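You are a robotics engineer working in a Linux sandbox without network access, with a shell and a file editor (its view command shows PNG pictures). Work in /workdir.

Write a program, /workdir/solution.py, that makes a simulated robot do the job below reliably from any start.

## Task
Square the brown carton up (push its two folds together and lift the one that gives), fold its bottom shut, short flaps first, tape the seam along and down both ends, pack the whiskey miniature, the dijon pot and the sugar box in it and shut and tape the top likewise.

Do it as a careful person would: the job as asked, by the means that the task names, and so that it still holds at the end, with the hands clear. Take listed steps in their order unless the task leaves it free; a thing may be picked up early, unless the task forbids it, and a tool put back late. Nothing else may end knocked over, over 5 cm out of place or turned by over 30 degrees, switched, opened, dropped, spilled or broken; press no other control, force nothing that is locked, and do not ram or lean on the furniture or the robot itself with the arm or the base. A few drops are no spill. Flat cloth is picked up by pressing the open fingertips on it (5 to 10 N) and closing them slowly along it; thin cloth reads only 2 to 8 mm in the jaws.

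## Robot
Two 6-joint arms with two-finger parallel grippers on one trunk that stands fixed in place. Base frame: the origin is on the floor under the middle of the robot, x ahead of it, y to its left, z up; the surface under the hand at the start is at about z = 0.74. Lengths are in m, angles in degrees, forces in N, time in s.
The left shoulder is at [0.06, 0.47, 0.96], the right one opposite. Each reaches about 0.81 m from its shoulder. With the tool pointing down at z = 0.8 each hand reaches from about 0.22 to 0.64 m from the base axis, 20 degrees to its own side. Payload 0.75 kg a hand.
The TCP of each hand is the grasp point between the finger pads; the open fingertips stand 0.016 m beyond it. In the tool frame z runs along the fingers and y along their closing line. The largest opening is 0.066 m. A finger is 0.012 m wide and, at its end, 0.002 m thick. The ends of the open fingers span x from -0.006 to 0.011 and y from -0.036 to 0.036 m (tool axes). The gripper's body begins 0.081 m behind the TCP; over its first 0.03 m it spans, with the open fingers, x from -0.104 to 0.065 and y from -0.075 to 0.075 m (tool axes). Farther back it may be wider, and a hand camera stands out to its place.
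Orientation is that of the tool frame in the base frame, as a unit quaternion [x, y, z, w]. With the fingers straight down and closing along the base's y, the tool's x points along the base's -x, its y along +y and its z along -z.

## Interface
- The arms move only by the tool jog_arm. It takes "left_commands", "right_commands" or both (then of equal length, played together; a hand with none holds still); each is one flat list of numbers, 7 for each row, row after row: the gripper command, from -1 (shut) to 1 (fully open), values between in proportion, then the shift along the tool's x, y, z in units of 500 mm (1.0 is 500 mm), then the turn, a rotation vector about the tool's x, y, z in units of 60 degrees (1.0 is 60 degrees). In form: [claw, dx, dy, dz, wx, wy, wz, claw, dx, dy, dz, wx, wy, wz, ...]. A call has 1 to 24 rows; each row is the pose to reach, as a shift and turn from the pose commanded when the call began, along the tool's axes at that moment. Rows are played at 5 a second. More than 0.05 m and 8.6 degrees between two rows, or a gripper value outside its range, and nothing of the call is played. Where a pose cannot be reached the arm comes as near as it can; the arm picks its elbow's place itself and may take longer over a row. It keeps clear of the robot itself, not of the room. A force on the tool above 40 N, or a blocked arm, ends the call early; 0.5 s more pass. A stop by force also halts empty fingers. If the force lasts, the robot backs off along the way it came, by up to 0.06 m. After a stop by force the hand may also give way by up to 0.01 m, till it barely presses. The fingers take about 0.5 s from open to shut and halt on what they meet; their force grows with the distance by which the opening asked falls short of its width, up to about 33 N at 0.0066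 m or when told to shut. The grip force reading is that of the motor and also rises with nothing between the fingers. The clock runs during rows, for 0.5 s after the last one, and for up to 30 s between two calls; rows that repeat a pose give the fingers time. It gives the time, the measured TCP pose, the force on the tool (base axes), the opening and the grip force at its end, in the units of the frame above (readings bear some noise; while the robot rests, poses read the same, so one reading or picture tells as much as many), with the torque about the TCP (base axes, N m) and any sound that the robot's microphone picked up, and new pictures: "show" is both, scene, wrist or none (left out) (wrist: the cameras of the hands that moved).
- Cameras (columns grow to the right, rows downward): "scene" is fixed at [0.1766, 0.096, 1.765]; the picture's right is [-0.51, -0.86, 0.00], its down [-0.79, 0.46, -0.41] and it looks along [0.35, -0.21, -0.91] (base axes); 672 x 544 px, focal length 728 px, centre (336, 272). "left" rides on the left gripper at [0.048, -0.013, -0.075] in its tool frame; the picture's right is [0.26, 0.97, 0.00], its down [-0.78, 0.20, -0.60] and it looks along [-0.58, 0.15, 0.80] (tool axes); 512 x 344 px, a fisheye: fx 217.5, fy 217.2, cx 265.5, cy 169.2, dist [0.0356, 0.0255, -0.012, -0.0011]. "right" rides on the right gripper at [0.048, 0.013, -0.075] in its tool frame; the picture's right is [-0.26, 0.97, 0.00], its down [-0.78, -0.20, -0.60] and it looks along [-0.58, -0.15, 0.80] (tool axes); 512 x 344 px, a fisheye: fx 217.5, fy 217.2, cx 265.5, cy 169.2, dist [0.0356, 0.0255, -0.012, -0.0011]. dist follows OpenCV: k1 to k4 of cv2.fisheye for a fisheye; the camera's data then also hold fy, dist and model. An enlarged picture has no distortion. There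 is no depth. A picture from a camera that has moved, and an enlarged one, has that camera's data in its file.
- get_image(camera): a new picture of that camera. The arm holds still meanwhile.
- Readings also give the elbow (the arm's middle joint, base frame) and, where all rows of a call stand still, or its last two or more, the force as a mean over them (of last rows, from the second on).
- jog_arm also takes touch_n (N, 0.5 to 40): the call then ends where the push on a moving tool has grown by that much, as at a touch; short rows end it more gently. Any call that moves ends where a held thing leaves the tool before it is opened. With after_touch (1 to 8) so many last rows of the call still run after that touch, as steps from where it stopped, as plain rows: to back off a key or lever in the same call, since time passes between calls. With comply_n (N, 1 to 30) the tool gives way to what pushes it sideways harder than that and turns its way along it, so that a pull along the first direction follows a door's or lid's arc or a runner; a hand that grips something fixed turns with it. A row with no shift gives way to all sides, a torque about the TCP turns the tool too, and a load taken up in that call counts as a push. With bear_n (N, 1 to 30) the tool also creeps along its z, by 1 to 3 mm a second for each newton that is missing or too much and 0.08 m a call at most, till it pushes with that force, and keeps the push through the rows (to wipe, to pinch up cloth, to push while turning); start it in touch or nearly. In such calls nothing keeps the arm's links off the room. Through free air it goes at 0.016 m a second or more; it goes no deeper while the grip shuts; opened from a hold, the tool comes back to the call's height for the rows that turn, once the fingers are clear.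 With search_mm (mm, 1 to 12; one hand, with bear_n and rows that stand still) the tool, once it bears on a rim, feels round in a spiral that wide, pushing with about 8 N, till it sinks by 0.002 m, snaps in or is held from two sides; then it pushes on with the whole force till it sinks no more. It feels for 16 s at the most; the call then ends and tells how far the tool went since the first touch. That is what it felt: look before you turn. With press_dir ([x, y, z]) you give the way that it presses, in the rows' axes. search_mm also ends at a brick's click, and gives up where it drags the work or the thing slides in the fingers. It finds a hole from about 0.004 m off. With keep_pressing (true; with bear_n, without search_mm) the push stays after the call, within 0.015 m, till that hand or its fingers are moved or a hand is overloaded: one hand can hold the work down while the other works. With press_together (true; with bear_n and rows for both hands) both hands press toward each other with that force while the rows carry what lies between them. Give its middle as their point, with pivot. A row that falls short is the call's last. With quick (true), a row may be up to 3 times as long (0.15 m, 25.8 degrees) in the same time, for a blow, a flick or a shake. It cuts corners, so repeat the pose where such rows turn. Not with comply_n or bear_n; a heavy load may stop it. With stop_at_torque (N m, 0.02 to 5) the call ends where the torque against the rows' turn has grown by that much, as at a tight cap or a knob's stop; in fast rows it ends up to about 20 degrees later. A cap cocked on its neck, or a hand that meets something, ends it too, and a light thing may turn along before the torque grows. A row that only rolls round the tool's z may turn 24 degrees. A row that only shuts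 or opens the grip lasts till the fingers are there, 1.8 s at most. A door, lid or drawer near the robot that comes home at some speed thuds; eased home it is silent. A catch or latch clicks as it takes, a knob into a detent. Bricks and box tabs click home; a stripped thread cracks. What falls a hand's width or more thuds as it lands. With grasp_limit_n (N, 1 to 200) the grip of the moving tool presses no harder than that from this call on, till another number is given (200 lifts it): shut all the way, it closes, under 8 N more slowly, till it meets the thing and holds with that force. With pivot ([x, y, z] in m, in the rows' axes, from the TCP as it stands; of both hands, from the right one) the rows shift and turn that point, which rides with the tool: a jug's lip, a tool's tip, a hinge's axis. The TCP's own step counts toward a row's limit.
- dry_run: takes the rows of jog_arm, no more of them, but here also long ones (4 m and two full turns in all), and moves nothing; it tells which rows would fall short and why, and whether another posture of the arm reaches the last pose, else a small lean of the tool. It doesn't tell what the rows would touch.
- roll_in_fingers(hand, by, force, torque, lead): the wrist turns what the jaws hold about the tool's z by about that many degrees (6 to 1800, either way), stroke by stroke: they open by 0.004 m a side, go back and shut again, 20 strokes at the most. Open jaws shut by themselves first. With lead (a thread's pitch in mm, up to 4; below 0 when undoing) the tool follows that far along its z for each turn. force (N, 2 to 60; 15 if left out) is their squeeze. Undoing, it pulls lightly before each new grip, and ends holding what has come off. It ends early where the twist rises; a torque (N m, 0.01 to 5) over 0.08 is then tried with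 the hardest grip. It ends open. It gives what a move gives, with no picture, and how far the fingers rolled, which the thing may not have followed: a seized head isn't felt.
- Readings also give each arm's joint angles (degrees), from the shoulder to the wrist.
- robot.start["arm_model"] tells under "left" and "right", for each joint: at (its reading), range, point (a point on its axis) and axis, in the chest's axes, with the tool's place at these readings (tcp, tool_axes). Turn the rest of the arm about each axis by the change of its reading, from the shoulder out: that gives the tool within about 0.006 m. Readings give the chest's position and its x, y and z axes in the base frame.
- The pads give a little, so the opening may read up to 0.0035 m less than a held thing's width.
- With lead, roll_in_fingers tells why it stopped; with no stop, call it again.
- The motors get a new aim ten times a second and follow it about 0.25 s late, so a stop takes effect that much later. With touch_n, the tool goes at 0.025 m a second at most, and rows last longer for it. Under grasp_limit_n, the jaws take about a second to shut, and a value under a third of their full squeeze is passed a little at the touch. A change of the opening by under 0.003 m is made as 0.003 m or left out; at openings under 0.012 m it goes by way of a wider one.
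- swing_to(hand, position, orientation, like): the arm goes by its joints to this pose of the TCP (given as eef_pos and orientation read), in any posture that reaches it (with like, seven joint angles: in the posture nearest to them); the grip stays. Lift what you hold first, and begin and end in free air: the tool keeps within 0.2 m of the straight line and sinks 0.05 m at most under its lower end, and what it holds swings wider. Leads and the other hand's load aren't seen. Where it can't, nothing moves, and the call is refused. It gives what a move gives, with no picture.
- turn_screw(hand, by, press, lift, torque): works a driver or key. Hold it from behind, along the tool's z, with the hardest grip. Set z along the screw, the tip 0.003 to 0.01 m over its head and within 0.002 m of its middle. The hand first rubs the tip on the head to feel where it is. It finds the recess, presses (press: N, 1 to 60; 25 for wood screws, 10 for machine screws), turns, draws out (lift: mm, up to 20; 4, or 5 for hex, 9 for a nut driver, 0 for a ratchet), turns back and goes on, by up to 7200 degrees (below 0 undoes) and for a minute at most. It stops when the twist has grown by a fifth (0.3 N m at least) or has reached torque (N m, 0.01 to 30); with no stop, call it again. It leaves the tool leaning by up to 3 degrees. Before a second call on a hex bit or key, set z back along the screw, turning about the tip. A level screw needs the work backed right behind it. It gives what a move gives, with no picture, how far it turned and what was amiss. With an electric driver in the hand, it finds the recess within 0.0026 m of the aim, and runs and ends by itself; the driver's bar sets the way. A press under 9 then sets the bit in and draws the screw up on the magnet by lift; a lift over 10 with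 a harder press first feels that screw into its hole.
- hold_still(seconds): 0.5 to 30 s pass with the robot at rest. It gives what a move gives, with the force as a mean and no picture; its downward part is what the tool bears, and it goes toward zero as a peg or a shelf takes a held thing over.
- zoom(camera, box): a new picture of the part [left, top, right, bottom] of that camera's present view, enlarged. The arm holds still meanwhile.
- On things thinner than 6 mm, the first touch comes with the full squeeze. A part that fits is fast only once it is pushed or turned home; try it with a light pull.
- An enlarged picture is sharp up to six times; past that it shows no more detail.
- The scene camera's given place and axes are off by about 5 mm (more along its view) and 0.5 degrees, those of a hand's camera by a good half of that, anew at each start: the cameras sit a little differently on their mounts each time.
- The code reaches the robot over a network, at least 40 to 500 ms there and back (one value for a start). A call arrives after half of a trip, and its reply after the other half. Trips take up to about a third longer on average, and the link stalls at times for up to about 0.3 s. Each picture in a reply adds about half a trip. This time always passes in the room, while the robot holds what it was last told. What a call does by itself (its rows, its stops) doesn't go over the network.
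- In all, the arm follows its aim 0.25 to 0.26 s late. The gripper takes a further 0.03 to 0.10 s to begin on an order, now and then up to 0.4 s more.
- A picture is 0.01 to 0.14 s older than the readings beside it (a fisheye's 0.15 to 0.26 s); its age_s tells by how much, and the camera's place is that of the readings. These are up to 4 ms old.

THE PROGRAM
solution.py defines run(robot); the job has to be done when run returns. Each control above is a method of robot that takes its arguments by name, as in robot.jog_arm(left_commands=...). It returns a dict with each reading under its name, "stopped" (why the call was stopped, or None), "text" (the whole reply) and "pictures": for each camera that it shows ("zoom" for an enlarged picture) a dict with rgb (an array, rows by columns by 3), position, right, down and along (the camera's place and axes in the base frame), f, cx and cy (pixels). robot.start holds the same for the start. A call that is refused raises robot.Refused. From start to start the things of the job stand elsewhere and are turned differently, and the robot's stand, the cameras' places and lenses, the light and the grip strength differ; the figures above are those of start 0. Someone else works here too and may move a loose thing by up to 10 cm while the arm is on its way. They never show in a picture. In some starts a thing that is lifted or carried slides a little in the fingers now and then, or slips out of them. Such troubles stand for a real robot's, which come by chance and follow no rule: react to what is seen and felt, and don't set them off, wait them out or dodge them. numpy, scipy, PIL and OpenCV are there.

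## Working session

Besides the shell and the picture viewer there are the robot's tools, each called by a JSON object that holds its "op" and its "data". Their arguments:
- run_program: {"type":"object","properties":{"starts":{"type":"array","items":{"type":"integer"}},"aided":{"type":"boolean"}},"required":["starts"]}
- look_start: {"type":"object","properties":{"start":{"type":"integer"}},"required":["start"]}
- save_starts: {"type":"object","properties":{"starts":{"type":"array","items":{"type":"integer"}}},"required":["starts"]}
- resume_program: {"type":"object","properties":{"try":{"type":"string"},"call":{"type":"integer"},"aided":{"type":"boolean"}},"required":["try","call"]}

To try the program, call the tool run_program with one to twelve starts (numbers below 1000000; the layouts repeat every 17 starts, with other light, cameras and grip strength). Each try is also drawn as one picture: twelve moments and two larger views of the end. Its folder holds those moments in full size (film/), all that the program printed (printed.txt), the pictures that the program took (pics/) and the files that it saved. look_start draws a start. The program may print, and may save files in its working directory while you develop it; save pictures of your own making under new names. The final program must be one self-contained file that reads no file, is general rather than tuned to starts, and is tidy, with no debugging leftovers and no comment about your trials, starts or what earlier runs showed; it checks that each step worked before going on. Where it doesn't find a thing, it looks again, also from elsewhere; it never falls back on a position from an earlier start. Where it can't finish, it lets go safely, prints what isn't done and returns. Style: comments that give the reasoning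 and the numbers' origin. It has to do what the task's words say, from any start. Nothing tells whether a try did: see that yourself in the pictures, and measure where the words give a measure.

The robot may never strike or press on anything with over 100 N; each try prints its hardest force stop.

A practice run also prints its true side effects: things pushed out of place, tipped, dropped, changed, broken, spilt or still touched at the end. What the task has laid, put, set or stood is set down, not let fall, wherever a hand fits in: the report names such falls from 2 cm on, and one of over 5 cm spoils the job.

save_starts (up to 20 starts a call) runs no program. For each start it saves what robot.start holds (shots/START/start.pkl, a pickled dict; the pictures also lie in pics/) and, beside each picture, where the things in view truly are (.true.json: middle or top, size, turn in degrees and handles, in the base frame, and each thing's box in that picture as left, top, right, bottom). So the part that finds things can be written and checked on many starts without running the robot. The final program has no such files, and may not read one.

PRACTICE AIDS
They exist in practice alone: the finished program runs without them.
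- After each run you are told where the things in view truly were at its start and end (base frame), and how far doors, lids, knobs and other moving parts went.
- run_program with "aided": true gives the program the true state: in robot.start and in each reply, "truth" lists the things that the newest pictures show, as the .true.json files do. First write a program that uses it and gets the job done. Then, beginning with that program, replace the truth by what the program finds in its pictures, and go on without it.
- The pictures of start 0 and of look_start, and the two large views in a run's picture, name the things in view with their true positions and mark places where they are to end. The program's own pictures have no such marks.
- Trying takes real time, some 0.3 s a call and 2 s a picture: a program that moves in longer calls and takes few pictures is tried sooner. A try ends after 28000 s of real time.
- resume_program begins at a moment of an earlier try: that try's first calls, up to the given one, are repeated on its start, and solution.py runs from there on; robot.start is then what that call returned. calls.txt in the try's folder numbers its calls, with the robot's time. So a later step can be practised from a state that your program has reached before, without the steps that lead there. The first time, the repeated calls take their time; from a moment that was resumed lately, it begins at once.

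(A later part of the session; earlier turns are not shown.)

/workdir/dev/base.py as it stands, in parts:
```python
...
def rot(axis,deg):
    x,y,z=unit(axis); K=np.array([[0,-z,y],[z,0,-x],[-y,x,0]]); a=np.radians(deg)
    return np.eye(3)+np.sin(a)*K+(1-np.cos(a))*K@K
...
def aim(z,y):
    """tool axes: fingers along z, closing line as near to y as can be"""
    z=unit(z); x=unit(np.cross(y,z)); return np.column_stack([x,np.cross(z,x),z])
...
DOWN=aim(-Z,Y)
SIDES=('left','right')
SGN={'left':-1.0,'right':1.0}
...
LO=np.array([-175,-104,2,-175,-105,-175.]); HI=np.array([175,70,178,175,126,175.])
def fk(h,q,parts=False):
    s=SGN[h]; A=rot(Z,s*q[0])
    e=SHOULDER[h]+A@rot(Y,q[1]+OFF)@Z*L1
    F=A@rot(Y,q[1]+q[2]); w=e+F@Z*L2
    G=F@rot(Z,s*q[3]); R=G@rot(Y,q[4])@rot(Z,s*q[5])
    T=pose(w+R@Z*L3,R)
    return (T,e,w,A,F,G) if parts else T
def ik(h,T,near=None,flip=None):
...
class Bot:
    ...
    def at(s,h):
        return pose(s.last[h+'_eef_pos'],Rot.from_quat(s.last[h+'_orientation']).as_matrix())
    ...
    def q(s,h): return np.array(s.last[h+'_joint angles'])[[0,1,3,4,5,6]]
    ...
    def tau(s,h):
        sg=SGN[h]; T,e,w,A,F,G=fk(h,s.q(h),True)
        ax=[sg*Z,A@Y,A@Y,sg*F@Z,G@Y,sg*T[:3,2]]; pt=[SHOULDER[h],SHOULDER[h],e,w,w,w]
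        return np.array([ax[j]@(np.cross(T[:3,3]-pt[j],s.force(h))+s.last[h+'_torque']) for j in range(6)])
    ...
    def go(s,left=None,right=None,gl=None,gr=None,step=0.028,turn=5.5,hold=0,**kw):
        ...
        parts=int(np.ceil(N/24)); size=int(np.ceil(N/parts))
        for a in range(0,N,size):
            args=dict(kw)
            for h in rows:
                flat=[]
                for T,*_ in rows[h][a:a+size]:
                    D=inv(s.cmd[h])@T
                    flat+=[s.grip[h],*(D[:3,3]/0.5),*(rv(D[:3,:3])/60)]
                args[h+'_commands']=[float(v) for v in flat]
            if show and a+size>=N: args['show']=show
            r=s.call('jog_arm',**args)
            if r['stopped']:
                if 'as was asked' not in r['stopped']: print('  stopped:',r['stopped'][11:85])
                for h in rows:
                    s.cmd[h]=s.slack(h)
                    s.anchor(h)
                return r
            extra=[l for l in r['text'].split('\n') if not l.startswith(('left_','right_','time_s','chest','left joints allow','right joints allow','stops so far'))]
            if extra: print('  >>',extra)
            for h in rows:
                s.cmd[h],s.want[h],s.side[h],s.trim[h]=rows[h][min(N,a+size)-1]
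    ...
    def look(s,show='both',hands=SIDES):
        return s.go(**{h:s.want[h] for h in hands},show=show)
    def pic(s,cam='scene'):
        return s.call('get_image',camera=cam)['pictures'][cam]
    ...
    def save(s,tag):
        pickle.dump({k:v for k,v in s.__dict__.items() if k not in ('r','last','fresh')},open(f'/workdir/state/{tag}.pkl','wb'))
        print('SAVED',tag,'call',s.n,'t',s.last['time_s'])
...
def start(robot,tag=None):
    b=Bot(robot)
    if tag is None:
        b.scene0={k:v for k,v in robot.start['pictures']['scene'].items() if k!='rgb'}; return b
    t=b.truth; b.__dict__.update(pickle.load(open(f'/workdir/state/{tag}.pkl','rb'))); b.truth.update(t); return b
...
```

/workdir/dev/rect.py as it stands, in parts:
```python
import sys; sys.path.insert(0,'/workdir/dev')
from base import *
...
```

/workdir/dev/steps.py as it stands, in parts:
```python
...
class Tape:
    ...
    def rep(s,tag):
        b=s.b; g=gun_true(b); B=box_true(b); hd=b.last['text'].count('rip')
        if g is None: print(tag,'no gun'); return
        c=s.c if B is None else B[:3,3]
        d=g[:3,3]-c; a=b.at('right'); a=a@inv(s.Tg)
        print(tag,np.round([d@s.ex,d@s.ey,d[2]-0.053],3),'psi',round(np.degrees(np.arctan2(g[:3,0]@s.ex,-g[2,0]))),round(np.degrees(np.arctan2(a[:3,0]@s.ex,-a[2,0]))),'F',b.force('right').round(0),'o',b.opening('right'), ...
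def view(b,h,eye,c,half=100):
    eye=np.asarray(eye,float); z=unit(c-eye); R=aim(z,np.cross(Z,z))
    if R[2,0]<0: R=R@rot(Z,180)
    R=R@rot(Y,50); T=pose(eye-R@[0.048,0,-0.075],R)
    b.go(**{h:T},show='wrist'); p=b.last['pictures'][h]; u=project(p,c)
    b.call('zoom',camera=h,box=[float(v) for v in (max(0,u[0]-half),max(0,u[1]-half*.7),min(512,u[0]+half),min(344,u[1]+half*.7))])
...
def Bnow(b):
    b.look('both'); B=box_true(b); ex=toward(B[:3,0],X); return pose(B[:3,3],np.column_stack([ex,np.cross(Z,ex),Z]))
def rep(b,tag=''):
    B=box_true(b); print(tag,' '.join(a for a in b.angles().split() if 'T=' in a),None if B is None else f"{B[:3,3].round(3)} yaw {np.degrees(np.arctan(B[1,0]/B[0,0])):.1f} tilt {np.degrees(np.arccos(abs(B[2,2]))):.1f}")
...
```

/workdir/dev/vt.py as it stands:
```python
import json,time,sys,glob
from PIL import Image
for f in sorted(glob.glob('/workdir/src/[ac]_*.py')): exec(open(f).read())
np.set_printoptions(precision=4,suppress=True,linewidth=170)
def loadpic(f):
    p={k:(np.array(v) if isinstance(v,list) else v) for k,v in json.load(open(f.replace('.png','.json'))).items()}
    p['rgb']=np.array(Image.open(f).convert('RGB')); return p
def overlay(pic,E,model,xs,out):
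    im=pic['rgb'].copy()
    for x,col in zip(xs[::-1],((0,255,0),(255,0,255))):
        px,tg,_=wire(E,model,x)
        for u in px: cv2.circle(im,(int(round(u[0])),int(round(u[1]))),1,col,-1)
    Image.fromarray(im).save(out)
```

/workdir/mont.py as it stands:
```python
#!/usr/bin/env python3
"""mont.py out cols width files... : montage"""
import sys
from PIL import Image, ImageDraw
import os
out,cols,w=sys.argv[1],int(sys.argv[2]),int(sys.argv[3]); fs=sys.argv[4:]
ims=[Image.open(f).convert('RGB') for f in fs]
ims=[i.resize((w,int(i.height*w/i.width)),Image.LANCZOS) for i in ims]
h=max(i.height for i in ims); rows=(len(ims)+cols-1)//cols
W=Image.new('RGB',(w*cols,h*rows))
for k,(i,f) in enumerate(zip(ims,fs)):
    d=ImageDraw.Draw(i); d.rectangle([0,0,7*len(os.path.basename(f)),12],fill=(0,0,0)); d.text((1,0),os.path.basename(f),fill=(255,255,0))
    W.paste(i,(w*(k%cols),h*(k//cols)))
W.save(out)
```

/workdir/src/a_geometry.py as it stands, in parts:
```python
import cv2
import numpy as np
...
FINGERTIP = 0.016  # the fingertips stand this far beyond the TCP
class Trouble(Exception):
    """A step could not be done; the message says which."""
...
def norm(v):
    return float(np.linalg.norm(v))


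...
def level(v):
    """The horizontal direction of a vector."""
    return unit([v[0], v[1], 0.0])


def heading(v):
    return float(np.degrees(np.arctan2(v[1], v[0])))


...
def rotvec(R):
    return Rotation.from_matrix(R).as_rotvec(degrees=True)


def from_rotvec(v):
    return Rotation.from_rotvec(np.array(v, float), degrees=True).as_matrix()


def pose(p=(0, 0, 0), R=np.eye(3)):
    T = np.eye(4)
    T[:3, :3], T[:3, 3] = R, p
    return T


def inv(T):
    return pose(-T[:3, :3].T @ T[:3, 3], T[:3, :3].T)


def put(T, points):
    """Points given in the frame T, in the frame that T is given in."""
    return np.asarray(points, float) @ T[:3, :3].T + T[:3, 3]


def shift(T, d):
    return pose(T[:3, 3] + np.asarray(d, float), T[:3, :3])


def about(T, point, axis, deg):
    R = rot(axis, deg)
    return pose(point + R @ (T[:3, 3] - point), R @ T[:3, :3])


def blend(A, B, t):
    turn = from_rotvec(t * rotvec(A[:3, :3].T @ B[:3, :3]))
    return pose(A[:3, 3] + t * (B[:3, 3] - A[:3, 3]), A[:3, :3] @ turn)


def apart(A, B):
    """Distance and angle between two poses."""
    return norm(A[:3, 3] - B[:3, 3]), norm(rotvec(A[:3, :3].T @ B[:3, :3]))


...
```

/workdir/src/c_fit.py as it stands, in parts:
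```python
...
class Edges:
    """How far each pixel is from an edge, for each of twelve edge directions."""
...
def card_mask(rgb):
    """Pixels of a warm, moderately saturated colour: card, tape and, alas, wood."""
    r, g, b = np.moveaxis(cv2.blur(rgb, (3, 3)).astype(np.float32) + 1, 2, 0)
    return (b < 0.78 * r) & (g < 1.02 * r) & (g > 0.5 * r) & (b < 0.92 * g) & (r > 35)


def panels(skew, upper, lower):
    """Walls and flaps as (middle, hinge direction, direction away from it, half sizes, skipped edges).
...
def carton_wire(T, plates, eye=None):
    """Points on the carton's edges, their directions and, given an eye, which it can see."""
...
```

```bash
cd /workdir
cat > solution.py <<'E'
import sys; sys.path.insert(0,'/workdir/dev')
from steps import *
def run(robot):
    b=start(robot,'splayed'); B=Bnow(b); c=B[:3,3]; rng=np.random.default_rng(1); out=[]
    truth=dict(b.fresh); b.go(gl=1,gr=1)
    for h in SIDES:
        o=SIDES[1-SIDES.index(h)]
        b.go(**{o:pose([0.33,-SGN[o]*0.38,1.08],b.want[o][:3,:3])})
        n=0; home=b.want[h]
        while n<26:
            t=rng.uniform(0,80); az=-SGN[h]*rng.uniform(70,190); d=np.array([np.sin(np.radians(t))*np.cos(np.radians(az)),np.sin(np.radians(t))*np.sin(np.radians(az)),np.cos(np.radians(t))])
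            R=aim(-d,[1,0.3,0.1])@rot(Z,rng.uniform(-180,180)); p=c+Z*0.06+d*rng.uniform(0.17,0.24)+rng.normal(0,0.015,3)
            T=pose(p,R); q=ik(h,T,flip=0)
            if q is None or (q<LO+10).any() or (q>HI-10).any() or q[4]<20 or q[2]<30 or p[2]<0.93: continue
            q0=ik(h,b.want[h],flip=0); W=[fk(h,q0+(q-q0)*s) for s in np.linspace(0,1,16)[1:]]
            if any(np.linalg.norm(w[:3,3]-c-Z*0.04)<0.17 or w[2,3]<0.92 for w in W): continue
            b.go(**{h:W},hold=2); p=b.pic(h); n+=1
            out.append((h,p,b.q(h),b.at(h),b.cmd[h],b.side[h].copy(),b.tau(h)))
        q0=ik(h,b.want[h],flip=0); q=ik(h,pose([0.33,-SGN[h]*0.38,1.08],DOWN),flip=0); b.go(**{h:[fk(h,q0+(q-q0)*s) for s in np.linspace(0,1,16)[1:]]})
    b.look('both'); rep(b)
    pickle.dump((B,truth,out,b.last['pictures']['scene']),open('/workdir/state/calib5.pkl','wb'))
E
```

```text
(no output)
```

{"op": "resume_program", "data": {"try": "047_start5", "call": 264, "aided": true}}

```text
start 5: the program ran to its end; ended at 951 s after 151 calls; force stops 0; side effects: none; picture: runs/052_start5/film.png
truly, at the start (base frame, m): brown carton middle [0.472, -0.029, 0.754], turned -90.0 degrees; whiskey miniature middle [0.428, 0.197, 0.792], turned 85.0 degrees; brown carton inside top [0.428, -0.029, 0.825], turned -90.0 degrees; dijon pot middle [0.527, 0.25, 0.785], turned -83.0 degrees; sugar box middle [0.621, 0.118, 0.791], turned 100.0 degrees; brown carton back bottom flap middle [0.385, -0.169, 0.763], turned to 0.0 degrees (shut 90.0, open 0.0); brown carton front bottom flap middle [0.386, -0.029, 0.754], turned to 0.0 degrees (shut 90.0, open 0.0); brown carton left bottom flap middle [0.39, 0.001, 0.76], turned to 0.0 degrees (shut 90.0,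 open 0.0); brown carton back wall middle [0.472, -0.169, 0.763], turned to 178.0 degrees (shut 90.0, open 0.0); brown carton left wall middle [0.472, 0.001, 0.76], turned to 2.0 degrees (shut 90.0, open 0.0); grey packing board middle [0.497, -0.1, 0.746], turned -90.0 degrees; brown carton back top flap middle [0.558, -0.17, 0.763], turned to 0.0 degrees (shut 90.0, open 0.0); brown carton left top flap middle [0.555, 0.0, 0.76], turned to 0.0 degrees (shut 90.0, open 0.0); brown carton front top flap middle [0.559, -0.03, 0.754], turned to 0.0 degrees (shut 90.0, open 0.0)
truly, at the end (base frame, m): brown carton middle [0.415, -0.077, 0.808], turned 180.0 degrees; whiskey miniature middle [0.456, 0.58, 0.78], turned 137.0 degrees; brown carton inside top [0.415, -0.006, 0.762], turned 180.0 degrees; dijon pot middle [0.356, 0.6, 0.773], turned -34.0 degrees; sugar box middle [0.412, 0.48, 0.779], turned 133.0 degrees; brown carton front top flap middle [0.415, -0.1, 0.885], turned to -44.1 degrees (shut 90.0, open 0.0); red tape gun middle [0.497, -0.418, 0.781], turned 0.0 degrees; brown carton back top flap middle [0.41, 0.091, 0.882], turned to -39.0 degrees (shut 90.0, open 0.0); brown carton back wall middle [0.41, 0.067, 0.804], turned to 92.5 degrees (shut 90.0, open 0.0); brown carton right top flap middle [0.289, -0.003, 0.881], turned to -38.1 degrees (shut 90.0, open 0.0)
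truly, parts that move: brown carton back bottom flap turns from 90 (shut) to 0 (open) degrees: 0 at the start, 0 to 89.8 on the way, 89.8 at the end; brown carton front bottom flap turns from 90 (shut) to 0 (open) degrees: 0 at the start, 0 to 88.4 on the way, 88.4 at the end; brown carton left bottom flap turns from 90 (shut) to 0 (open) degrees: 0 at the start, 0 to 89.7 on the way, 89.7 at the end; brown carton back wall turns from 90 (shut) to 0 (open) degrees: 178 at the start, 92.5 to 178 on the way, 92.5 at the end; brown carton left wall turns from 90 (shut) to 0 (open) degrees: 2 at the start, 2 to 87.5 on the way, 87.5 at the end; brown carton back top flap turns from 90 (shut) to 0 (open) degrees: 0 at the start, -39 to 0 on the way, -39 at the end; brown carton left top flap turns from 90 (shut) to 0 (open) degrees: 0 at the start, 0 to 0 on the way, 0 at the end; brown carton front top flap turns from 90 (shut) to 0 (open) degrees: 0 at the start, -44.2 to 0 on the way, -44.1 at the end
 backT=-39 frontT=-44 rightT=-38 [ 0.412 -0.005  0.806] yaw -0.6 tilt 1.7
```

```bash
cd /workdir; python3 - <<'E'
import pickle,json,glob
s=pickle.load(open('shots/5/start.pkl','rb'))
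print([k for k in s]); m=s['arm_model']; print(m.keys()); print(json.dumps(m['left'])[:1100])
for i in range(17):
    d=json.load(open(sorted(glob.glob(f'shots/{i}/pics/*scene.true.json'))[0])); d=d if isinstance(d,list) else d.get('things',d)
    for t in d:
        if 'leaflet' in t['name']: print(i,{k:v for k,v in t.items() if k!='box'})
E
```

```text
['stopped', 'text', 'time_s', 'left_eef_pos', 'left_orientation', 'left_force', 'left_torque', 'left_opening', 'left_gripper_force', 'left_joint angles', 'left_elbow', 'right_eef_pos', 'right_orientation', 'right_force', 'right_torque', 'right_opening', 'right_gripper_force', 'right_joint angles', 'right_elbow', 'chest position', 'chest axes', 'pictures', 'arm_model']
dict_keys(['left', 'right'])
{"at": [39.47, 2.95, 0.0, 90.64, -0.03, 87.01, 39.39], "range": [[-175.0, 175.0], [-104.0, 70.0], [0.0, 0.0], [2.0, 178.0], [-175.0, 175.0], [-105.0, 126.0], [-175.0, 175.0]], "point": [[0.06, 0.47, -0.048], [0.06, 0.47, 0.0], [0.06, 0.47, 0.0], [0.1178, 0.4224, 0.2965], [0.2719, 0.2955, 0.284], [0.3489, 0.2321, 0.2778], [0.3481, 0.2328, 0.1731]], "axis": [[0.0, 0.0, -1.0], [0.6357, 0.7719, 0.0], [0.0, 0.0, 0.0], [0.6357, 0.7719, 0.0], [-0.7704, 0.6344, 0.0625], [0.6357, 0.7719, 0.0005], [0.0077, -0.0069, 0.9999]], "slides": [false, false, false, false, false, false, false], "tcp": [0.3475, 0.2334, 0.0781], "tool_axes": [[-1.0, 0.0006, 0.0069], [0.0007, 1.0, 0.0069], [-0.0069, 0.0069, -1.0]]}
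1 {'name': 'carton leaflet', 'centre': [0.762, -0.163, 0.873], 'size': [0.42, 0.193, 0.265], 'yaw': -86.0, 'tilt': 0, 'foot_top_z': [0.74, 1.005]}
3 {'name': 'carton leaflet', 'centre': [0.772, -0.138, 0.873], 'size': [0.42, 0.193, 0.265], 'yaw': -89.0, 'tilt': 0, 'foot_top_z': [0.74, 1.005]}
4 {'name': 'carton leaflet', 'centre': [0.726, -0.091, 0.873], 'size': [0.42, 0.193, 0.265], 'yaw': -96.0, 'tilt': 0, 'foot_top_z': [0.74, 1.005]}
6 {'name': 'carton leaflet', 'centre': [0.657, -0.265, 0.873], 'size': [0.42, 0.193, 0.265], 'yaw': -90.0, 'tilt': 0, 'foot_top_z': [0.74, 1.005]}
7 {'name': 'carton leaflet', 'centre': [0.724, -0.23, 0.873], 'size': [0.42, 0.193, 0.265], 'yaw': -89.0, 'tilt': 0, 'foot_top_z': [0.74, 1.005]}
8 {'name': 'carton leaflet', 'centre': [0.66, -0.251, 0.873], 'size': [0.42, 0.193, 0.265], 'yaw': -90.0, 'tilt': 0, 'foot_top_z': [0.74, 1.005]}
9 {'name': 'carton leaflet', 'centre': [0.772, -0.151, 0.873], 'size': [0.42, 0.193, 0.265], 'yaw': -88.0, 'tilt': 0, 'foot_top_z': [0.74, 1.005]}
11 {'name': 'carton leaflet', 'centre': [0.677, -0.17, 0.873], 'size': [0.42, 0.193, 0.265], 'yaw': -88.0, 'tilt': 0, 'foot_top_z': [0.74, 1.005]}
14 {'name': 'carton leaflet', 'centre': [0.661, -0.306, 0.873], 'size': [0.42, 0.193, 0.265], 'yaw': -92.0, 'tilt': 0, 'foot_top_z': [0.74, 1.005]}
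16 {'name': 'carton leaflet', 'centre': [0.675, -0.221, 0.873], 'size': [0.42, 0.193, 0.265], 'yaw': -97.0, 'tilt': 0, 'foot_top_z': [0.74, 1.005]}
```

```bash
cd /workdir; cat > dev/cal1.py <<'E'
exec(open('/workdir/dev/vt.py').read())
import pickle; sys.path.insert(0,'/workdir/dev'); import base
B,truth,out,scene=pickle.load(open('/workdir/state/calib5.pkl','rb'))
B=pose([0.412,-0.005,0.806],rot(Z,-0.6)@rot(X,-1.7))
res=[]
for k,(h,p,q,at,cmd,side,tau) in enumerate(out):
    E=Edges(p,card_mask(p['rgb']))
    def model(x,hide):
        T=pose(B[:3,3]+x[:3],from_rotvec(x[3:6])@B[:3,:3])
        return (p,*carton_wire(T,panels(x[10],x[6:10],[90]*4),p['position'] if hide else None))
    x,ql=fit(E,model,[0]*6+[0,-38.1,-39,-44.1,-2.5],[.012]*3+[3]*3+[0]*5,20)
    print(k,h[0],q.round(0),(x[:3]*1000).round(0),x[3:6].round(1),round(ql,2)); res.append((x,ql))
    if k in (3,10,30,40): overlay(p,E,model,[x],f'/workdir/v/c{k}.png')
pickle.dump((B,res),open('/workdir/state/calib5_fit.pkl','wb'))
E
time python3 dev/cal1.py | awk 'NR%3==1'; python3 mont.py v/a.png 4 400 v/c3.png v/c10.png v/c30.png v/c40.png
```

```text
0 l [  64.  -10.  148. -148.   28.  -85.] [15.  3. 14.] [-1.3 -0.6  1.3] 0.79
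3 l [ 85.  20.  98. -67.  64. -85.] [ 4. 16.  2.] [1.2 0.7 1.9] 0.74
6 l [  24.   11.  119.   88.   52. -122.] [ 3. -1. 10.] [-1.3  0.1 -0.1] 0.89
9 l [  60.   33.   50.  -10.   87. -114.] [-5.  7.  2.] [ 0.2  1.1 -0.2] 0.78
12 l [ 41.   2. 136. 123.  25. -74.] [ 3. -5. 13.] [-1.8  0.2 -0.3] 0.84
15 l [ 41.  -9. 144. 126.  25.  82.] [11. -2. 12.] [-1.8 -0.2  0.7] 0.77
18 l [ 49.  22.  59.   6.  83. 109.] [-7. -3.  6.] [-0.5  0.8 -0.9] 0.79
21 l [ 51.  35.  35.   6. 102.  19.] [-14.   0.   5.] [ 0.1  1.9 -1.3] 0.82
24 l [  15.   12.  112.   74.   68. -101.] [ 0. -2. 13.] [-1.4  0.1 -0.4] 0.9
27 r [ 76.   7. 105. -49.  52.  98.] [-4. 14.  3.] [2.4 0.1 0.9] 0.85
30 r [  77.   26.   61.  -38.   88. -122.] [ 2. 20.  3.] [ 2.4 -2.2  0.7] 0.74
33 r [ 40.  28.  56.  17.  84. -56.] [10.  7. -1.] [ 0.2 -1.5 -1.3] 0.74
36 r [  40.   19.   64.   15.   80. -158.] [ 5. 13. -0.] [ 1.5 -1.3 -1.4] 0.85
39 r [  76.   -2.  142. -112.   42.  -71.] [-18.  17.  -6.] [1.5 1.1 1.6] 0.87
42 r [53. 29. 43.  1. 96. 98.] [4. 7. 2.] [ 1.  -1.1 -1.3] 0.74
45 r [ 84.  32.  71. -49.  82. 136.] [-5. 13. -1.] [ 2.4 -0.1  0.7] 0.81
48 r [ 89.  -0. 139. -99.  50. -46.] [-17.  21.  -4.] [1.8 1.  1.9] 0.84
51 r [  91.   31.   76.  -59.   86. -128.] [-4. 21. -3.] [ 2.2 -0.7  1.4] 0.77
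real	0m42.188s
user	1m1.715s
sys	0m0.691s
```

View /workdir/v/a.png

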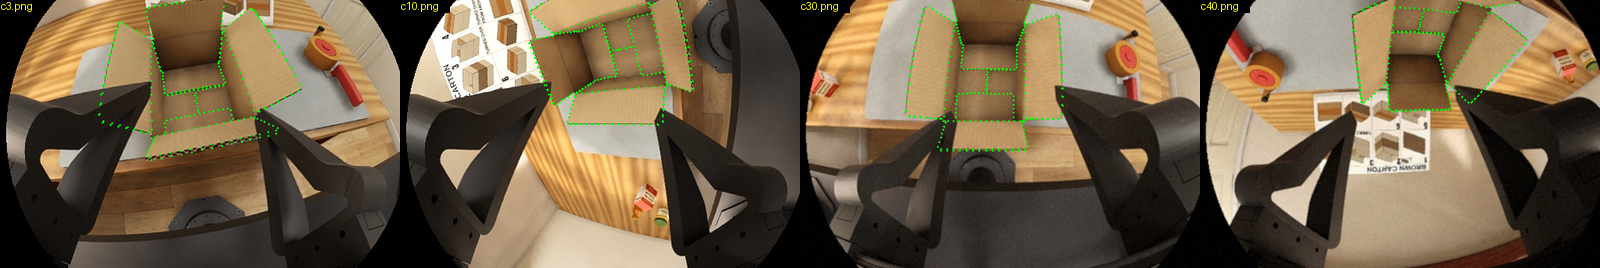

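```bash
cd /workdir; cat > dev/cal2.py <<'E'
exec(open('/workdir/dev/vt.py').read())
import pickle; sys.path.insert(0,'/workdir/dev'); import base
_,truth,out,scene=pickle.load(open('/workdir/state/calib5.pkl','rb'))
B,res=pickle.load(open('/workdir/state/calib5_fit.pkl','rb')); c=B[:3,3]
def parts(h,q):
    s=base.SGN[h]; T,e,w,A,F,G=base.fk(h,q,True); cc=w+0.09*T[:3,2]
    ax=[s*Z,A@Y,A@Y,s*F@Z,G@Y,s*T[:3,2]]; pt=[base.SHOULDER[h]]*2+[e,w,w,w]
    tau=np.array([sum(m*ax[j]@np.cross(P-pt[j],-Z) for P,k,m in ((e,1,8.8),(w,2,6.9),(cc,4,7.8)) if j<=k) for j in range(6)])
    return T,ax,pt,tau
W=np.array([1000/1.5]*3+[1/0.4]*3)
def solve(use):
    A=[];y=[]
    for (h,p,q,at,cmd,side,tr),(x,ql) in zip(out,res):
        T,ax,pt,tau=parts(h,q); i=h=='right'
        J=-np.array([np.r_[np.radians(1)*np.cross(a,c-o),a] for a,o in zip(ax,pt)]).T
        M=-np.array([np.r_[0.001*a,0,0,0] for a in T[:3,:3].T]+[np.r_[np.radians(1)*np.cross(a,c-p['position']),a] for a in T[:3,:3].T]).T
        z=np.zeros((6,6)); side2=lambda K:np.hstack([z,K] if i else [K,z])
        bl=dict(dq=side2(J),mount=side2(M),carton=np.diag([.001]*3+[1]*3),grav=J*tau,grav2=side2(J*tau),side=J*side,sgn=J*np.tanh(tau/0.15),sgn2=side2(J*np.tanh(tau/0.15)),scale=side2(J*(q-[55,15,95,0,65,0])/100),
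           s1=side2(J*sin(q)),c1=side2(J*cos(q)))
        A.append(np.hstack([bl[k] for k in use])*W[:,None]); y.append(x[:6]*W)
    sizes=[bl[k].shape[1] for k in use]
    A=np.vstack(A); y=np.hstack(y); pri=np.hstack([np.full(n,{'mount':1,'carton':2}.get(k,0.4)) *(np.tile([.5]*3+[3]*3,n//6) if k in('mount','carton') else 1) for k,n in zip(use,sizes)])
    w=np.ones(len(y))
    for _ in range(8):
        s=np.linalg.solve((A*w[:,None]).T@A+np.diag(pri**2),(A*w[:,None]).T@y); r=y-A@s; w=1/np.maximum(1,np.abs(r)/2)
    r=r.reshape(-1,6)/W; print(use,'rms mm',np.sqrt((r[:,:3]**2).mean(0)*1e6).round(1),'deg',np.sqrt((r[:,3:]**2).mean(0)).round(2))
    return dict(zip(use,np.split(s,np.cumsum(sizes)[:-1])))
b=['dq','mount','carton']
for extra in ([],['grav'],['side'],['sgn'],['scale'],['s1','c1'],['grav','sgn'],['grav','side'],['grav','sgn','side']):
    s=solve(b+extra)
    if extra in ([],['grav','sgn','side'],['grav']):
        for k,v in s.items(): print('   ',k,v.round(2))
E
python3 dev/cal2.py
```

```text
['dq', 'mount', 'carton'] rms mm [0.5 0.6 0.8] deg [0.25 0.32 0.17]
    dq [ 0.76  0.3   0.13 -1.53 -1.15  0.77 -0.9  -0.08  0.29  0.9   1.41 -1.27]
    mount [-1.23  1.94  3.06 -0.31 -0.44 -0.05  0.87  2.5  -1.13 -0.24 -0.18 -0.07]
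    carton [-0.01 -1.56 -1.13  0.2   0.04 -0.37]
['dq', 'mount', 'carton', 'grav'] rms mm [0.6 0.6 0.8] deg [0.26 0.31 0.17]
    dq [ 0.75  0.41  0.05 -1.54 -1.14  0.74 -0.93  0.05  0.19  0.91  1.42 -1.29]
    mount [-1.24  1.95  2.75 -0.31 -0.44 -0.05  0.89  2.51 -1.47 -0.23 -0.18 -0.07]
    carton [ 0.25 -1.52 -0.88  0.19  0.02 -0.38]
    grav [ 0.   -0.01  0.01 -0.15 -0.06  0.  ]
['dq', 'mount', 'carton', 'side'] rms mm [0.5 0.6 0.8] deg [0.25 0.31 0.17]
['dq', 'mount', 'carton', 'sgn'] rms mm [0.6 0.6 0.8] deg [0.25 0.32 0.17]
['dq', 'mount', 'carton', 'scale'] rms mm [0.6 0.6 0.8] deg [0.23 0.32 0.16]
['dq', 'mount', 'carton', 's1', 'c1'] rms mm [0.5 0.5 0.7] deg [0.23 0.31 0.15]
['dq', 'mount', 'carton', 'grav', 'sgn'] rms mm [0.6 0.6 0.8] deg [0.26 0.31 0.17]
['dq', 'mount', 'carton', 'grav', 'side'] rms mm [0.5 0.6 0.8] deg [0.25 0.31 0.17]
['dq', 'mount', 'carton', 'grav', 'sgn', 'side'] rms mm [0.5 0.6 0.8] deg [0.25 0.31 0.17]
    dq [ 0.73  0.26 -0.05 -1.54 -1.17  0.74 -0.94 -0.08  0.04  0.96  1.41 -1.32]
    mount [-1.17  1.97  2.63 -0.3  -0.44 -0.05  0.91  2.47 -1.57 -0.22 -0.17 -0.07]
    carton [ 0.32 -1.41 -0.92  0.2   0.03 -0.37]
    grav [ 0.   -0.01  0.03 -0.57 -0.26  0.  ]
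    sgn [ 0.    0.18 -0.01  0.12  0.08  0.  ]
    side [-0.02  0.02  0.02 -0.05 -0.    0.03]
```

```bash
cd /workdir
python3 - <<'E'
import json,glob,sys
sys.path.insert(0,'dev')
from base import *
from PIL import Image
W=Image.new('RGB',(17*92,3*92))
for i in range(17):
    f=sorted(glob.glob(f'shots/{i}/pics/*scene.true.json'))[0]
    d=json.load(open(f)); d=d if isinstance(d,list) else d.get('things',d)
    im=Image.open(f.replace('.true.json','.png')).convert('RGB')
    for t in d:
        for j,n in enumerate(('whiskey','dijon','sugar')):
            if t['name'].startswith(n):
                l,tp,r,b=t['box']; u,v=(l+r)/2,(tp+b)/2
                W.paste(im.crop((int(u-40),int(v-40),int(u+40),int(v+40))).resize((92,92),Image.LANCZOS),(92*i,92*j))
W.save('v/b.png')
E
ls runs/023_start5/pics/*.png | xargs -n1 basename | tr '\n' ' '; python3 mont.py v/a.png 3 512 runs/048_start5/pics/332_left.png shots/0/pics/000_left.png shots/9/pics/000_left.png
```

```text
000_left.png 000_right.png 000_scene.png 044_left.png 044_right.png 044_scene.png 059_right.png 060_right.png 062_right.png 063_right.png 064_right.png 065_right.png 067_right.png 068_right.png 069_right.png 070_right.png 072_left.png 072_right.png 072_scene.png 073_right.png 073_scene.png 076_left.png 076_right.png 
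```

View /workdir/v/b.png

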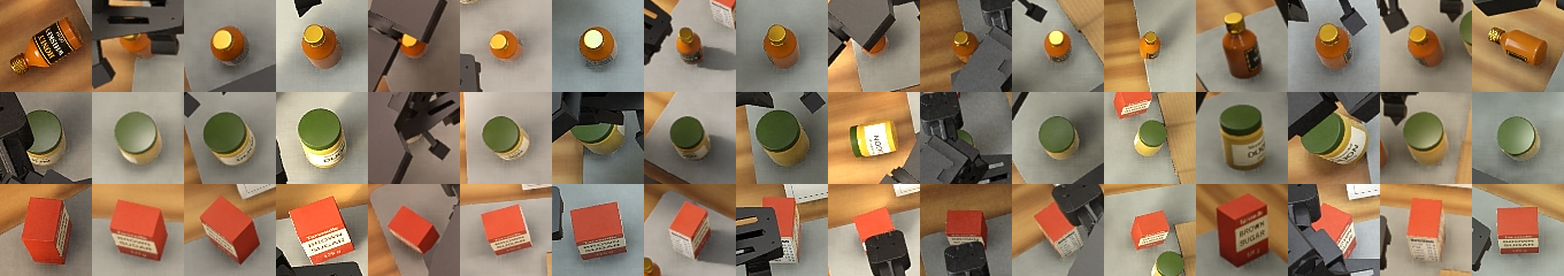

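View /workdir/v/a.png

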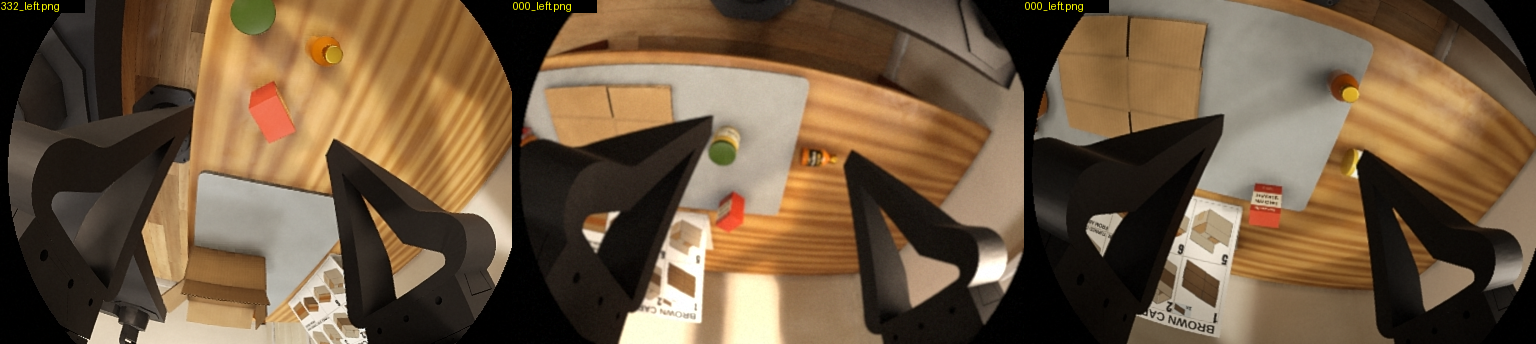

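{"op": "save_starts", "data": {"starts": [17,18,19,20,21,22,23,24,25,26,27,28,29,30,31,32,33,34,43,50]}}

```text
shots/17: start.pkl, pics/000_scene.true.json, pics/000_right.true.json, pics/000_left.true.json
shots/18: start.pkl, pics/000_scene.true.json, pics/000_right.true.json, pics/000_left.true.json
shots/19: start.pkl, pics/000_scene.true.json, pics/000_right.true.json, pics/000_left.true.json
shots/20: start.pkl, pics/000_scene.true.json, pics/000_right.true.json, pics/000_left.true.json
shots/21: start.pkl, pics/000_scene.true.json, pics/000_right.true.json, pics/000_left.true.json
shots/22: start.pkl, pics/000_scene.true.json, pics/000_right.true.json, pics/000_left.true.json
shots/23: start.pkl, pics/000_scene.true.json, pics/000_right.true.json, pics/000_left.true.json
shots/24: start.pkl, pics/000_scene.true.json, pics/000_right.true.json, pics/000_left.true.json
shots/25: start.pkl, pics/000_scene.true.json, pics/000_right.true.json, pics/000_left.true.json
shots/26: start.pkl, pics/000_scene.true.json, pics/000_right.true.json, pics/000_left.true.json
shots/27: start.pkl, pics/000_scene.true.json, pics/000_right.true.json, pics/000_left.true.json
shots/28: start.pkl, pics/000_scene.true.json, pics/000_right.true.json, pics/000_left.true.json
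shots/29: start.pkl, pics/000_scene.true.json, pics/000_right.true.json, pics/000_left.true.json
shots/30: start.pkl, pics/000_scene.true.json, pics/000_right.true.json, pics/000_left.true.json
shots/31: start.pkl, pics/000_scene.true.json, pics/000_right.true.json, pics/000_left.true.json
shots/32: start.pkl, pics/000_scene.true.json, pics/000_right.true.json, pics/000_left.true.json
shots/33: start.pkl, pics/000_scene.true.json, pics/000_right.true.json, pics/000_left.true.json
shots/34: start.pkl, pics/000_scene.true.json, pics/000_right.true.json, pics/000_left.true.json
shots/43: start.pkl, pics/000_scene.true.json, pics/000_right.true.json, pics/000_left.true.json
shots/50: start.pkl, pics/000_scene.true.json, pics/000_right.true.json, pics/000_left.true.json
```

```bash
cd /workdir; cat > src/b_rig.py <<'E'


# ---------------------------------------------------------------------------
# The arms
# ---------------------------------------------------------------------------

OPEN = 0.066   # widest opening of the jaws
SHUT = 0.0
CLEAR = 0.95   # a hand that stays above this height passes over the carton's flaps
# Corners of the hand in the tool frame: fingertips, rail, camera and the bracket opposite it.
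HULL = np.array([[0, 0.036, 0.016], [0, -0.036, 0.016], [0, 0.075, -0.081], [0, -0.075, -0.081],
                 [0.065, 0, -0.07], [-0.104, 0.02, -0.081], [-0.104, -0.02, -0.081]])


class Arm:
    """One arm: its kinematics, how it trails its command, and what is known of its errors.

    All poses that go in and out are true ones: the offsets of the joints'
    readings, which Sight estimates, are taken care of here.
    """

    JOINTS = [0, 1, 3, 4, 5, 6]  # the third of the seven readings is a dummy
    UPPER, FORE, HAND, KINK = 0.3058, 0.300, 0.200, 11.23  # links and the upper arm's bend, from arm_model
    EASY_REACH = 0.58  # shoulder to wrist; farther out the elbow is nearly straight and hard to steer
    GIVE = np.array([0.5, 0.7, 0.6, 0.9, 0.9, 5.0])  # degrees that a joint yields per N m, measured

    def __init__(self, name, start):
        self.name = name
        self.out = Y if name == 'left' else -Y  # toward its own side
        model = start['arm_model'][name]
        self.shoulder = np.add(start['chest position'], model['point'][1])
        self.low, self.high = np.array(model['range'])[self.JOINTS].T
        self.offset = np.zeros(6)      # true joint angles minus their readings
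        self.drag = np.zeros(6)        # -1 to 1: the way each joint last moved against its friction
        self.load = (0.0, np.zeros(3))  # weight of what it holds, and where in the tool frame
        self.holding = None
        self.read(start)
        self.jaws = min(self.opening, OPEN)
        self.sync()

    def read(self, reply):
        get = lambda key: reply[f'{self.name}_{key}']
        self.reading = pose(get('eef_pos'), Rotation.from_quat(get('orientation')).as_matrix())
        self.force, self.opening = np.array(get('force')), get('opening')
        # The pose is read more finely than the angles, so take them from it where they agree.
        coarse, fine = np.array(get('joint angles'))[self.JOINTS], self.solve(self.reading)
        self.q = fine if fine is not None and np.abs(fine - coarse).max() < 3 else coarse

    @property
    def pose(self):
        return self.chain(self.q + self.offset)[0]

    def sync(self):
        """Take the present place as the goal, and infer the command that holds the arm there."""
        self.goal_q = self.q + self.offset
        self.goal = self.pose
        self.command = self.command_for(self.goal_q, self.drag)

    def chain(self, q):
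        """The tool's pose, the joints' axes and a point on each axis."""
        s = -self.out[1]
        base = rot(Z, s * q[0])
        elbow = self.shoulder + self.UPPER * (base @ rot(Y, q[1] + self.KINK))[:, 2]
        fore = base @ rot(Y, q[1] + q[2])
        wrist = elbow + self.FORE * fore[:, 2]
        rolled = fore @ rot(Z, s * q[3])
        R = rolled @ rot(Y, q[4]) @ rot(Z, s * q[5])
        axes = np.array([s * Z, base[:, 1], base[:, 1], s * fore[:, 2], rolled[:, 1], s * R[:, 2]])
        points = np.array([self.shoulder, self.shoulder, elbow, wrist, wrist, wrist])
        return pose(wrist + self.HAND * R[:, 2], R), axes, points

    def wrist(self, T):
        return T[:3, 3] - self.HAND * T[:3, 2] - self.shoulder

    def solve(self, T):
        """Joint angles for a pose, elbow up and wrist unflipped as at the start; None if there are none."""
        w = self.wrist(T)
        d, s = norm(w), -self.out[1]
        if not 0.1 < d < self.UPPER + self.FORE - 0.001:
            return None
        slope = np.degrees(np.arctan2(np.hypot(w[0], w[1]), w[2]))
        a, b = (np.degrees(np.arccos((one**2 + d * d - other**2) / (2 * one * d)))
                for one, other in ((self.UPPER, self.FORE), (self.FORE, self.UPPER)))
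        M = (rot(Z, heading(w)) @ rot(Y, slope + b)).T @ T[:3, :3]
        q = np.array([s * heading(w), slope - a - self.KINK, a + b + self.KINK, s * heading(M[:, 2]),
                      np.degrees(np.arccos(np.clip(M[2, 2], -1, 1))), s * heading([-M[2, 0], M[2, 1]])])
        return q if (q > self.low).all() and (q < self.high).all() else None

    def easy(self, T):
        """Is the pose well within reach, off the joints' ends and off the straight wrist?"""
        q = self.solve(T)
        return (q is not None and norm(self.wrist(T)) <= self.EASY_REACH and q[4] > 14
                and (q > self.low + 6).all() and (q < self.high - 6).all())

    def lean(self, T, axis, least=0):
        """The pose tilted about its fingertips, wrist toward the shoulder, as far as the reach needs."""
        tip = put(T, [0, 0, FINGERTIP])
        sign = -np.sign(np.cross(axis, -T[:3, 2]) @ self.wrist(T))
        for angle in range(least, 50):
            leaning = about(T, tip, axis, sign * angle)
            if norm(self.wrist(leaning)) <= self.EASY_REACH:
                break
        return leaning

    def above(self, T, height):
        """The pose raised till the whole hand clears a height, and drawn in if that is out of reach."""
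        T = shift(T, Z * max(0.0, height - put(T, HULL)[:, 2].min()))
        w = self.wrist(T)
        room = np.sqrt(max((self.EASY_REACH + 0.01)**2 - w[2]**2, 0.01))
        return shift(T, -level(w) * max(0.0, np.hypot(w[0], w[1]) - room))

    def command_for(self, q, drag):
        """The pose to command so that the arm comes to rest at the true angles q.

        Each joint stops short by its friction and sags under the links' weight;
        the figures are fitted to readings against commands over the workspace.
        """
        T, axes, points = self.chain(q)

        def torque(weight, point, carried_by=6):
            return (axes * np.cross(point - points, -weight * Z)).sum(1) * (np.arange(6) < carried_by)

        own = torque(8.8, points[2], 2) + torque(6.9, points[3], 3) + torque(7.8, points[3] + 0.09 * T[:3, 2], 5)
        sag = np.array([0, 0.18, -0.12, 0.03, 0, 0]) + np.array([0, 0.142, 0.125, 0.45, 0.45, 0]) * own
        sag += self.GIVE * torque(self.load[0], put(T, self.load[1]))
        friction = np.array([0.19, 0.58, 0.3, 0.24, 0.24, 0.18]) + np.array([0, 0.068, 0.035, 0, 0, 0]) * np.abs(own)
        return self.chain(q - self.offset - sag + friction * drag)[0]

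    def row(self, goal, jaws, before):
        """One row of a move, after the row before."""
        q = self.solve(goal)
        if q is None or np.abs(q - before.goal_q).max() > 90:
            raise Trouble(f'the {self.name} hand cannot reach {goal[:3, 3].round(2)}')
        drag = np.clip(before.drag + (q - before.goal_q) / 0.12, -1, 1)
        return Row(goal, q, drag, self.command_for(q, drag), jaws)


Row = namedtuple('Row', 'goal goal_q drag command jaws')


class Rig:
    """Both arms, moved along paths of true poses."""

    def __init__(self, robot):
        self.robot = robot
        self.left, self.right = self.arms = Arm('left', robot.start), Arm('right', robot.start)
        self.heard = []

    def call(self, control, **arguments):
        reply = getattr(self.robot, control)(**arguments)
        if 'left_eef_pos' in reply:
            for arm in self.arms:
                arm.read(reply)
        self.heard += re.findall(r'heard: (.*)', reply['text'])
        return reply

    def rows(self, paths, jaws, step, turn, rest):
        """The paths cut into rows that jog_arm takes; the hands pass their waypoints together."""
        paths = {arm: list(np.reshape(path, (-1, 4, 4))) for arm, path in paths.items()}
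        for arm in jaws:
            paths.setdefault(arm, [arm.goal])
        count = max(map(len, paths.values()))
        widths, rows = {}, {}
        for arm, path in paths.items():
            paths[arm] = [arm.goal] + path + path[-1:] * (count - len(path))
            width = np.broadcast_to(jaws.get(arm, arm.jaws), count)
            widths[arm] = [arm.jaws if np.ndim(jaws.get(arm)) else width[0], *width]
            rows[arm] = [Row(arm.goal, arm.goal_q, arm.drag, arm.command, widths[arm][0])]
        for i in range(count):
            gaps = np.array([apart(path[i], path[i + 1]) for path in paths.values()])
            parts = max(1, int(np.ceil((gaps / [step, turn]).max())))
            for t in np.arange(1, parts + 1) / parts:
                new = {arm: arm.row(blend(path[i], path[i + 1], t), np.interp(t, [0, 1], widths[arm][i:i + 2]),
                                    rows[arm][-1]) for arm, path in paths.items()}
                # Reversing a joint's friction can make the command jump past a row's limit.
                jumps = np.array([apart(rows[arm][-1].command, new[arm].command) for arm in new])
                pieces = max(1, int(np.ceil((jumps / [0.048, 8.3]).max())))
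                for arm, row in new.items():
                    last = rows[arm][-1].command
                    rows[arm] += [row._replace(command=blend(last, row.command, (k + 1) / pieces))
                                  for k in range(pieces)]
        return {arm: made[1:] + made[-1:] * rest for arm, made in rows.items()}

    def go(self, paths, jaws=None, step=0.028, turn=5.5, rest=0, touch=None):
        """Move each arm through its poses; jaws gives an opening, or one for each pose.

        With touch (N) the move ends where the hand meets something, and True is
        returned. Any other stop raises Trouble.
        """
        rows = self.rows(paths, jaws or {}, step, turn, rest)
        total, done = len(next(iter(rows.values()))), 0
        size = int(np.ceil(total / np.ceil(total / 24)))
        while done < total:
            arguments = {'touch_n': touch} if touch else {}
            for arm in rows:
                moves = [(row.jaws, inv(arm.command) @ row.command) for row in rows[arm][done:done + size]]
                arguments[arm.name + '_commands'] = [
                    float(v) for width, D in moves
                    for v in (np.clip(2 * width / OPEN - 1, -1, 1), *D[:3, 3] / 0.5, *rotvec(D[:3, :3]) / 60)]
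            reply = self.call('jog_arm', **arguments)
            why = reply['stopped'] or ''
            at = re.search(r'row (\d+)', why)
            done = min(total, done + (int(at.group(1)) if at else size))
            for arm in rows:
                arm.goal, arm.goal_q, arm.drag, arm.command, arm.jaws = rows[arm][done - 1]
            short = re.search(r'\w+ hand out of reach.*', reply['text'])
            if why or short:
                for arm in rows:
                    arm.drag = np.zeros(6)
                    arm.sync()
                if touch and 'as was asked' in why:
                    return True
                # A flap that springs off a finger is reported like a lost hold.
                if short or 'left the tool' not in why or any(arm.holding for arm in rows):
                    raise Trouble(why or short.group(0))
                ahead = {arm: made[min(done, total - 1):] for arm, made in rows.items()}
                return self.go({arm: [row.goal for row in made] for arm, made in ahead.items()},
                               {arm: [row.jaws for row in made] for arm, made in ahead.items()},
                               step, turn, 0, touch)
        return False

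    def by(self, shifts, **options):
        return self.go({arm: shift(arm.goal, d) for arm, d in shifts.items()}, **options)

    def grip(self, jaws):
        """Set the openings and give the fingers time."""
        self.go({}, jaws, rest=3)

    def reach(self, paths, **options):
        """Move through free air and work off what the arms still lack at the end."""
        self.go(paths, **options)
        goals = {arm: arm.goal for arm in paths}
        for _ in range(3):
            off = {arm: T for arm, T in goals.items() if apart(arm.pose, T)[0] > 0.0015}
            if not off:
                return
            for arm in off:
                arm.sync()
            self.go(off)

    def travel(self, targets, jaws=None, height=CLEAR):
        """Up, across by the joints at a safe height, and down to the targets."""
        paths = {}
        for arm, T in targets.items():
            ends = [arm.solve(arm.above(P, height)) for P in (arm.goal, T)]
            if ends[0] is None or ends[1] is None:
                raise Trouble(f'the {arm.name} hand has no way to {T[:3, 3].round(2)}')
            paths[arm] = ends
        count = 1 + int(max(np.abs(b - a).max() for a, b in paths.values()) / 5)
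        self.go({arm: arm.above(arm.goal, height) for arm in targets})
        self.go({arm: [arm.above(arm.chain(a + (b - a) * (k + 1) / count)[0], height) for k in range(count)]
                 for arm, (a, b) in paths.items()}, jaws, step=0.04, turn=7.5)
        self.reach(targets)

    def bear(self, goals, most, jaws=None):
        """Push on toward the goals against what resists, aiming at most that far beyond them."""
        extra = {arm: np.zeros(3) for arm in goals}
        for _ in range(4):
            self.go({arm: shift(T, extra[arm]) for arm, T in goals.items()}, jaws, step=0.006, rest=1)
            lacking = {arm: T[:3, 3] - arm.pose[:3, 3] for arm, T in goals.items()}
            if max(map(norm, lacking.values())) < 0.003:
                return
            for arm, d in lacking.items():
                extra[arm] = (extra[arm] + d) * min(1.0, most / max(norm(extra[arm] + d), 1e-6))
E
sed -i 's/^import cv2$/import re\nfrom collections import namedtuple\n\nimport cv2/' src/a_geometry.py; head -8 src/a_geometry.py; grep -h "stopped" runs/*/printed.txt | cut -c1-110 | sed 's/row [0-9]*/row N/' | sort | uniq -c | sort -rn | head
```

```text
import re
from collections import namedtuple

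import cv2
import numpy as np
from scipy.spatial.transform import Rotation

# ---------------------------------------------------------------------------
      4   stopped: row N (right hand): the force on the tool changed by as much as 
      4   stopped: row N (left hand): the force on the tool passed its limit at 40 N (the rea
      4   stopped: row N (left hand): the force on the tool changed by as much as w
      2   stopped: stopped in row N (right hand): the force on the tool changed by as much as was asked; the 
      2   stopped: row N (right hand): the arm was blocked (hand on something outside); the 
      2   stopped: row N (left hand): the held thing left the tool; the commanded pose is now
      1 {'stopped': None, 'text': 'right hand would fall short: row N (row 2: the arm is stretched; short by 0.209 m a
      1 stopped in row N (right hand): the force on the tool changed by as much as was asked; the commanded pose now l
      1 dict_keys(['stopped', 'text', 'taken', 'truth', 'pictures']) taken
      1 ['stopped', 'text', 'time_s', 'left_eef_pos', 'left_orientation', 'left_force', 'left_torque', 'left_opening',
```

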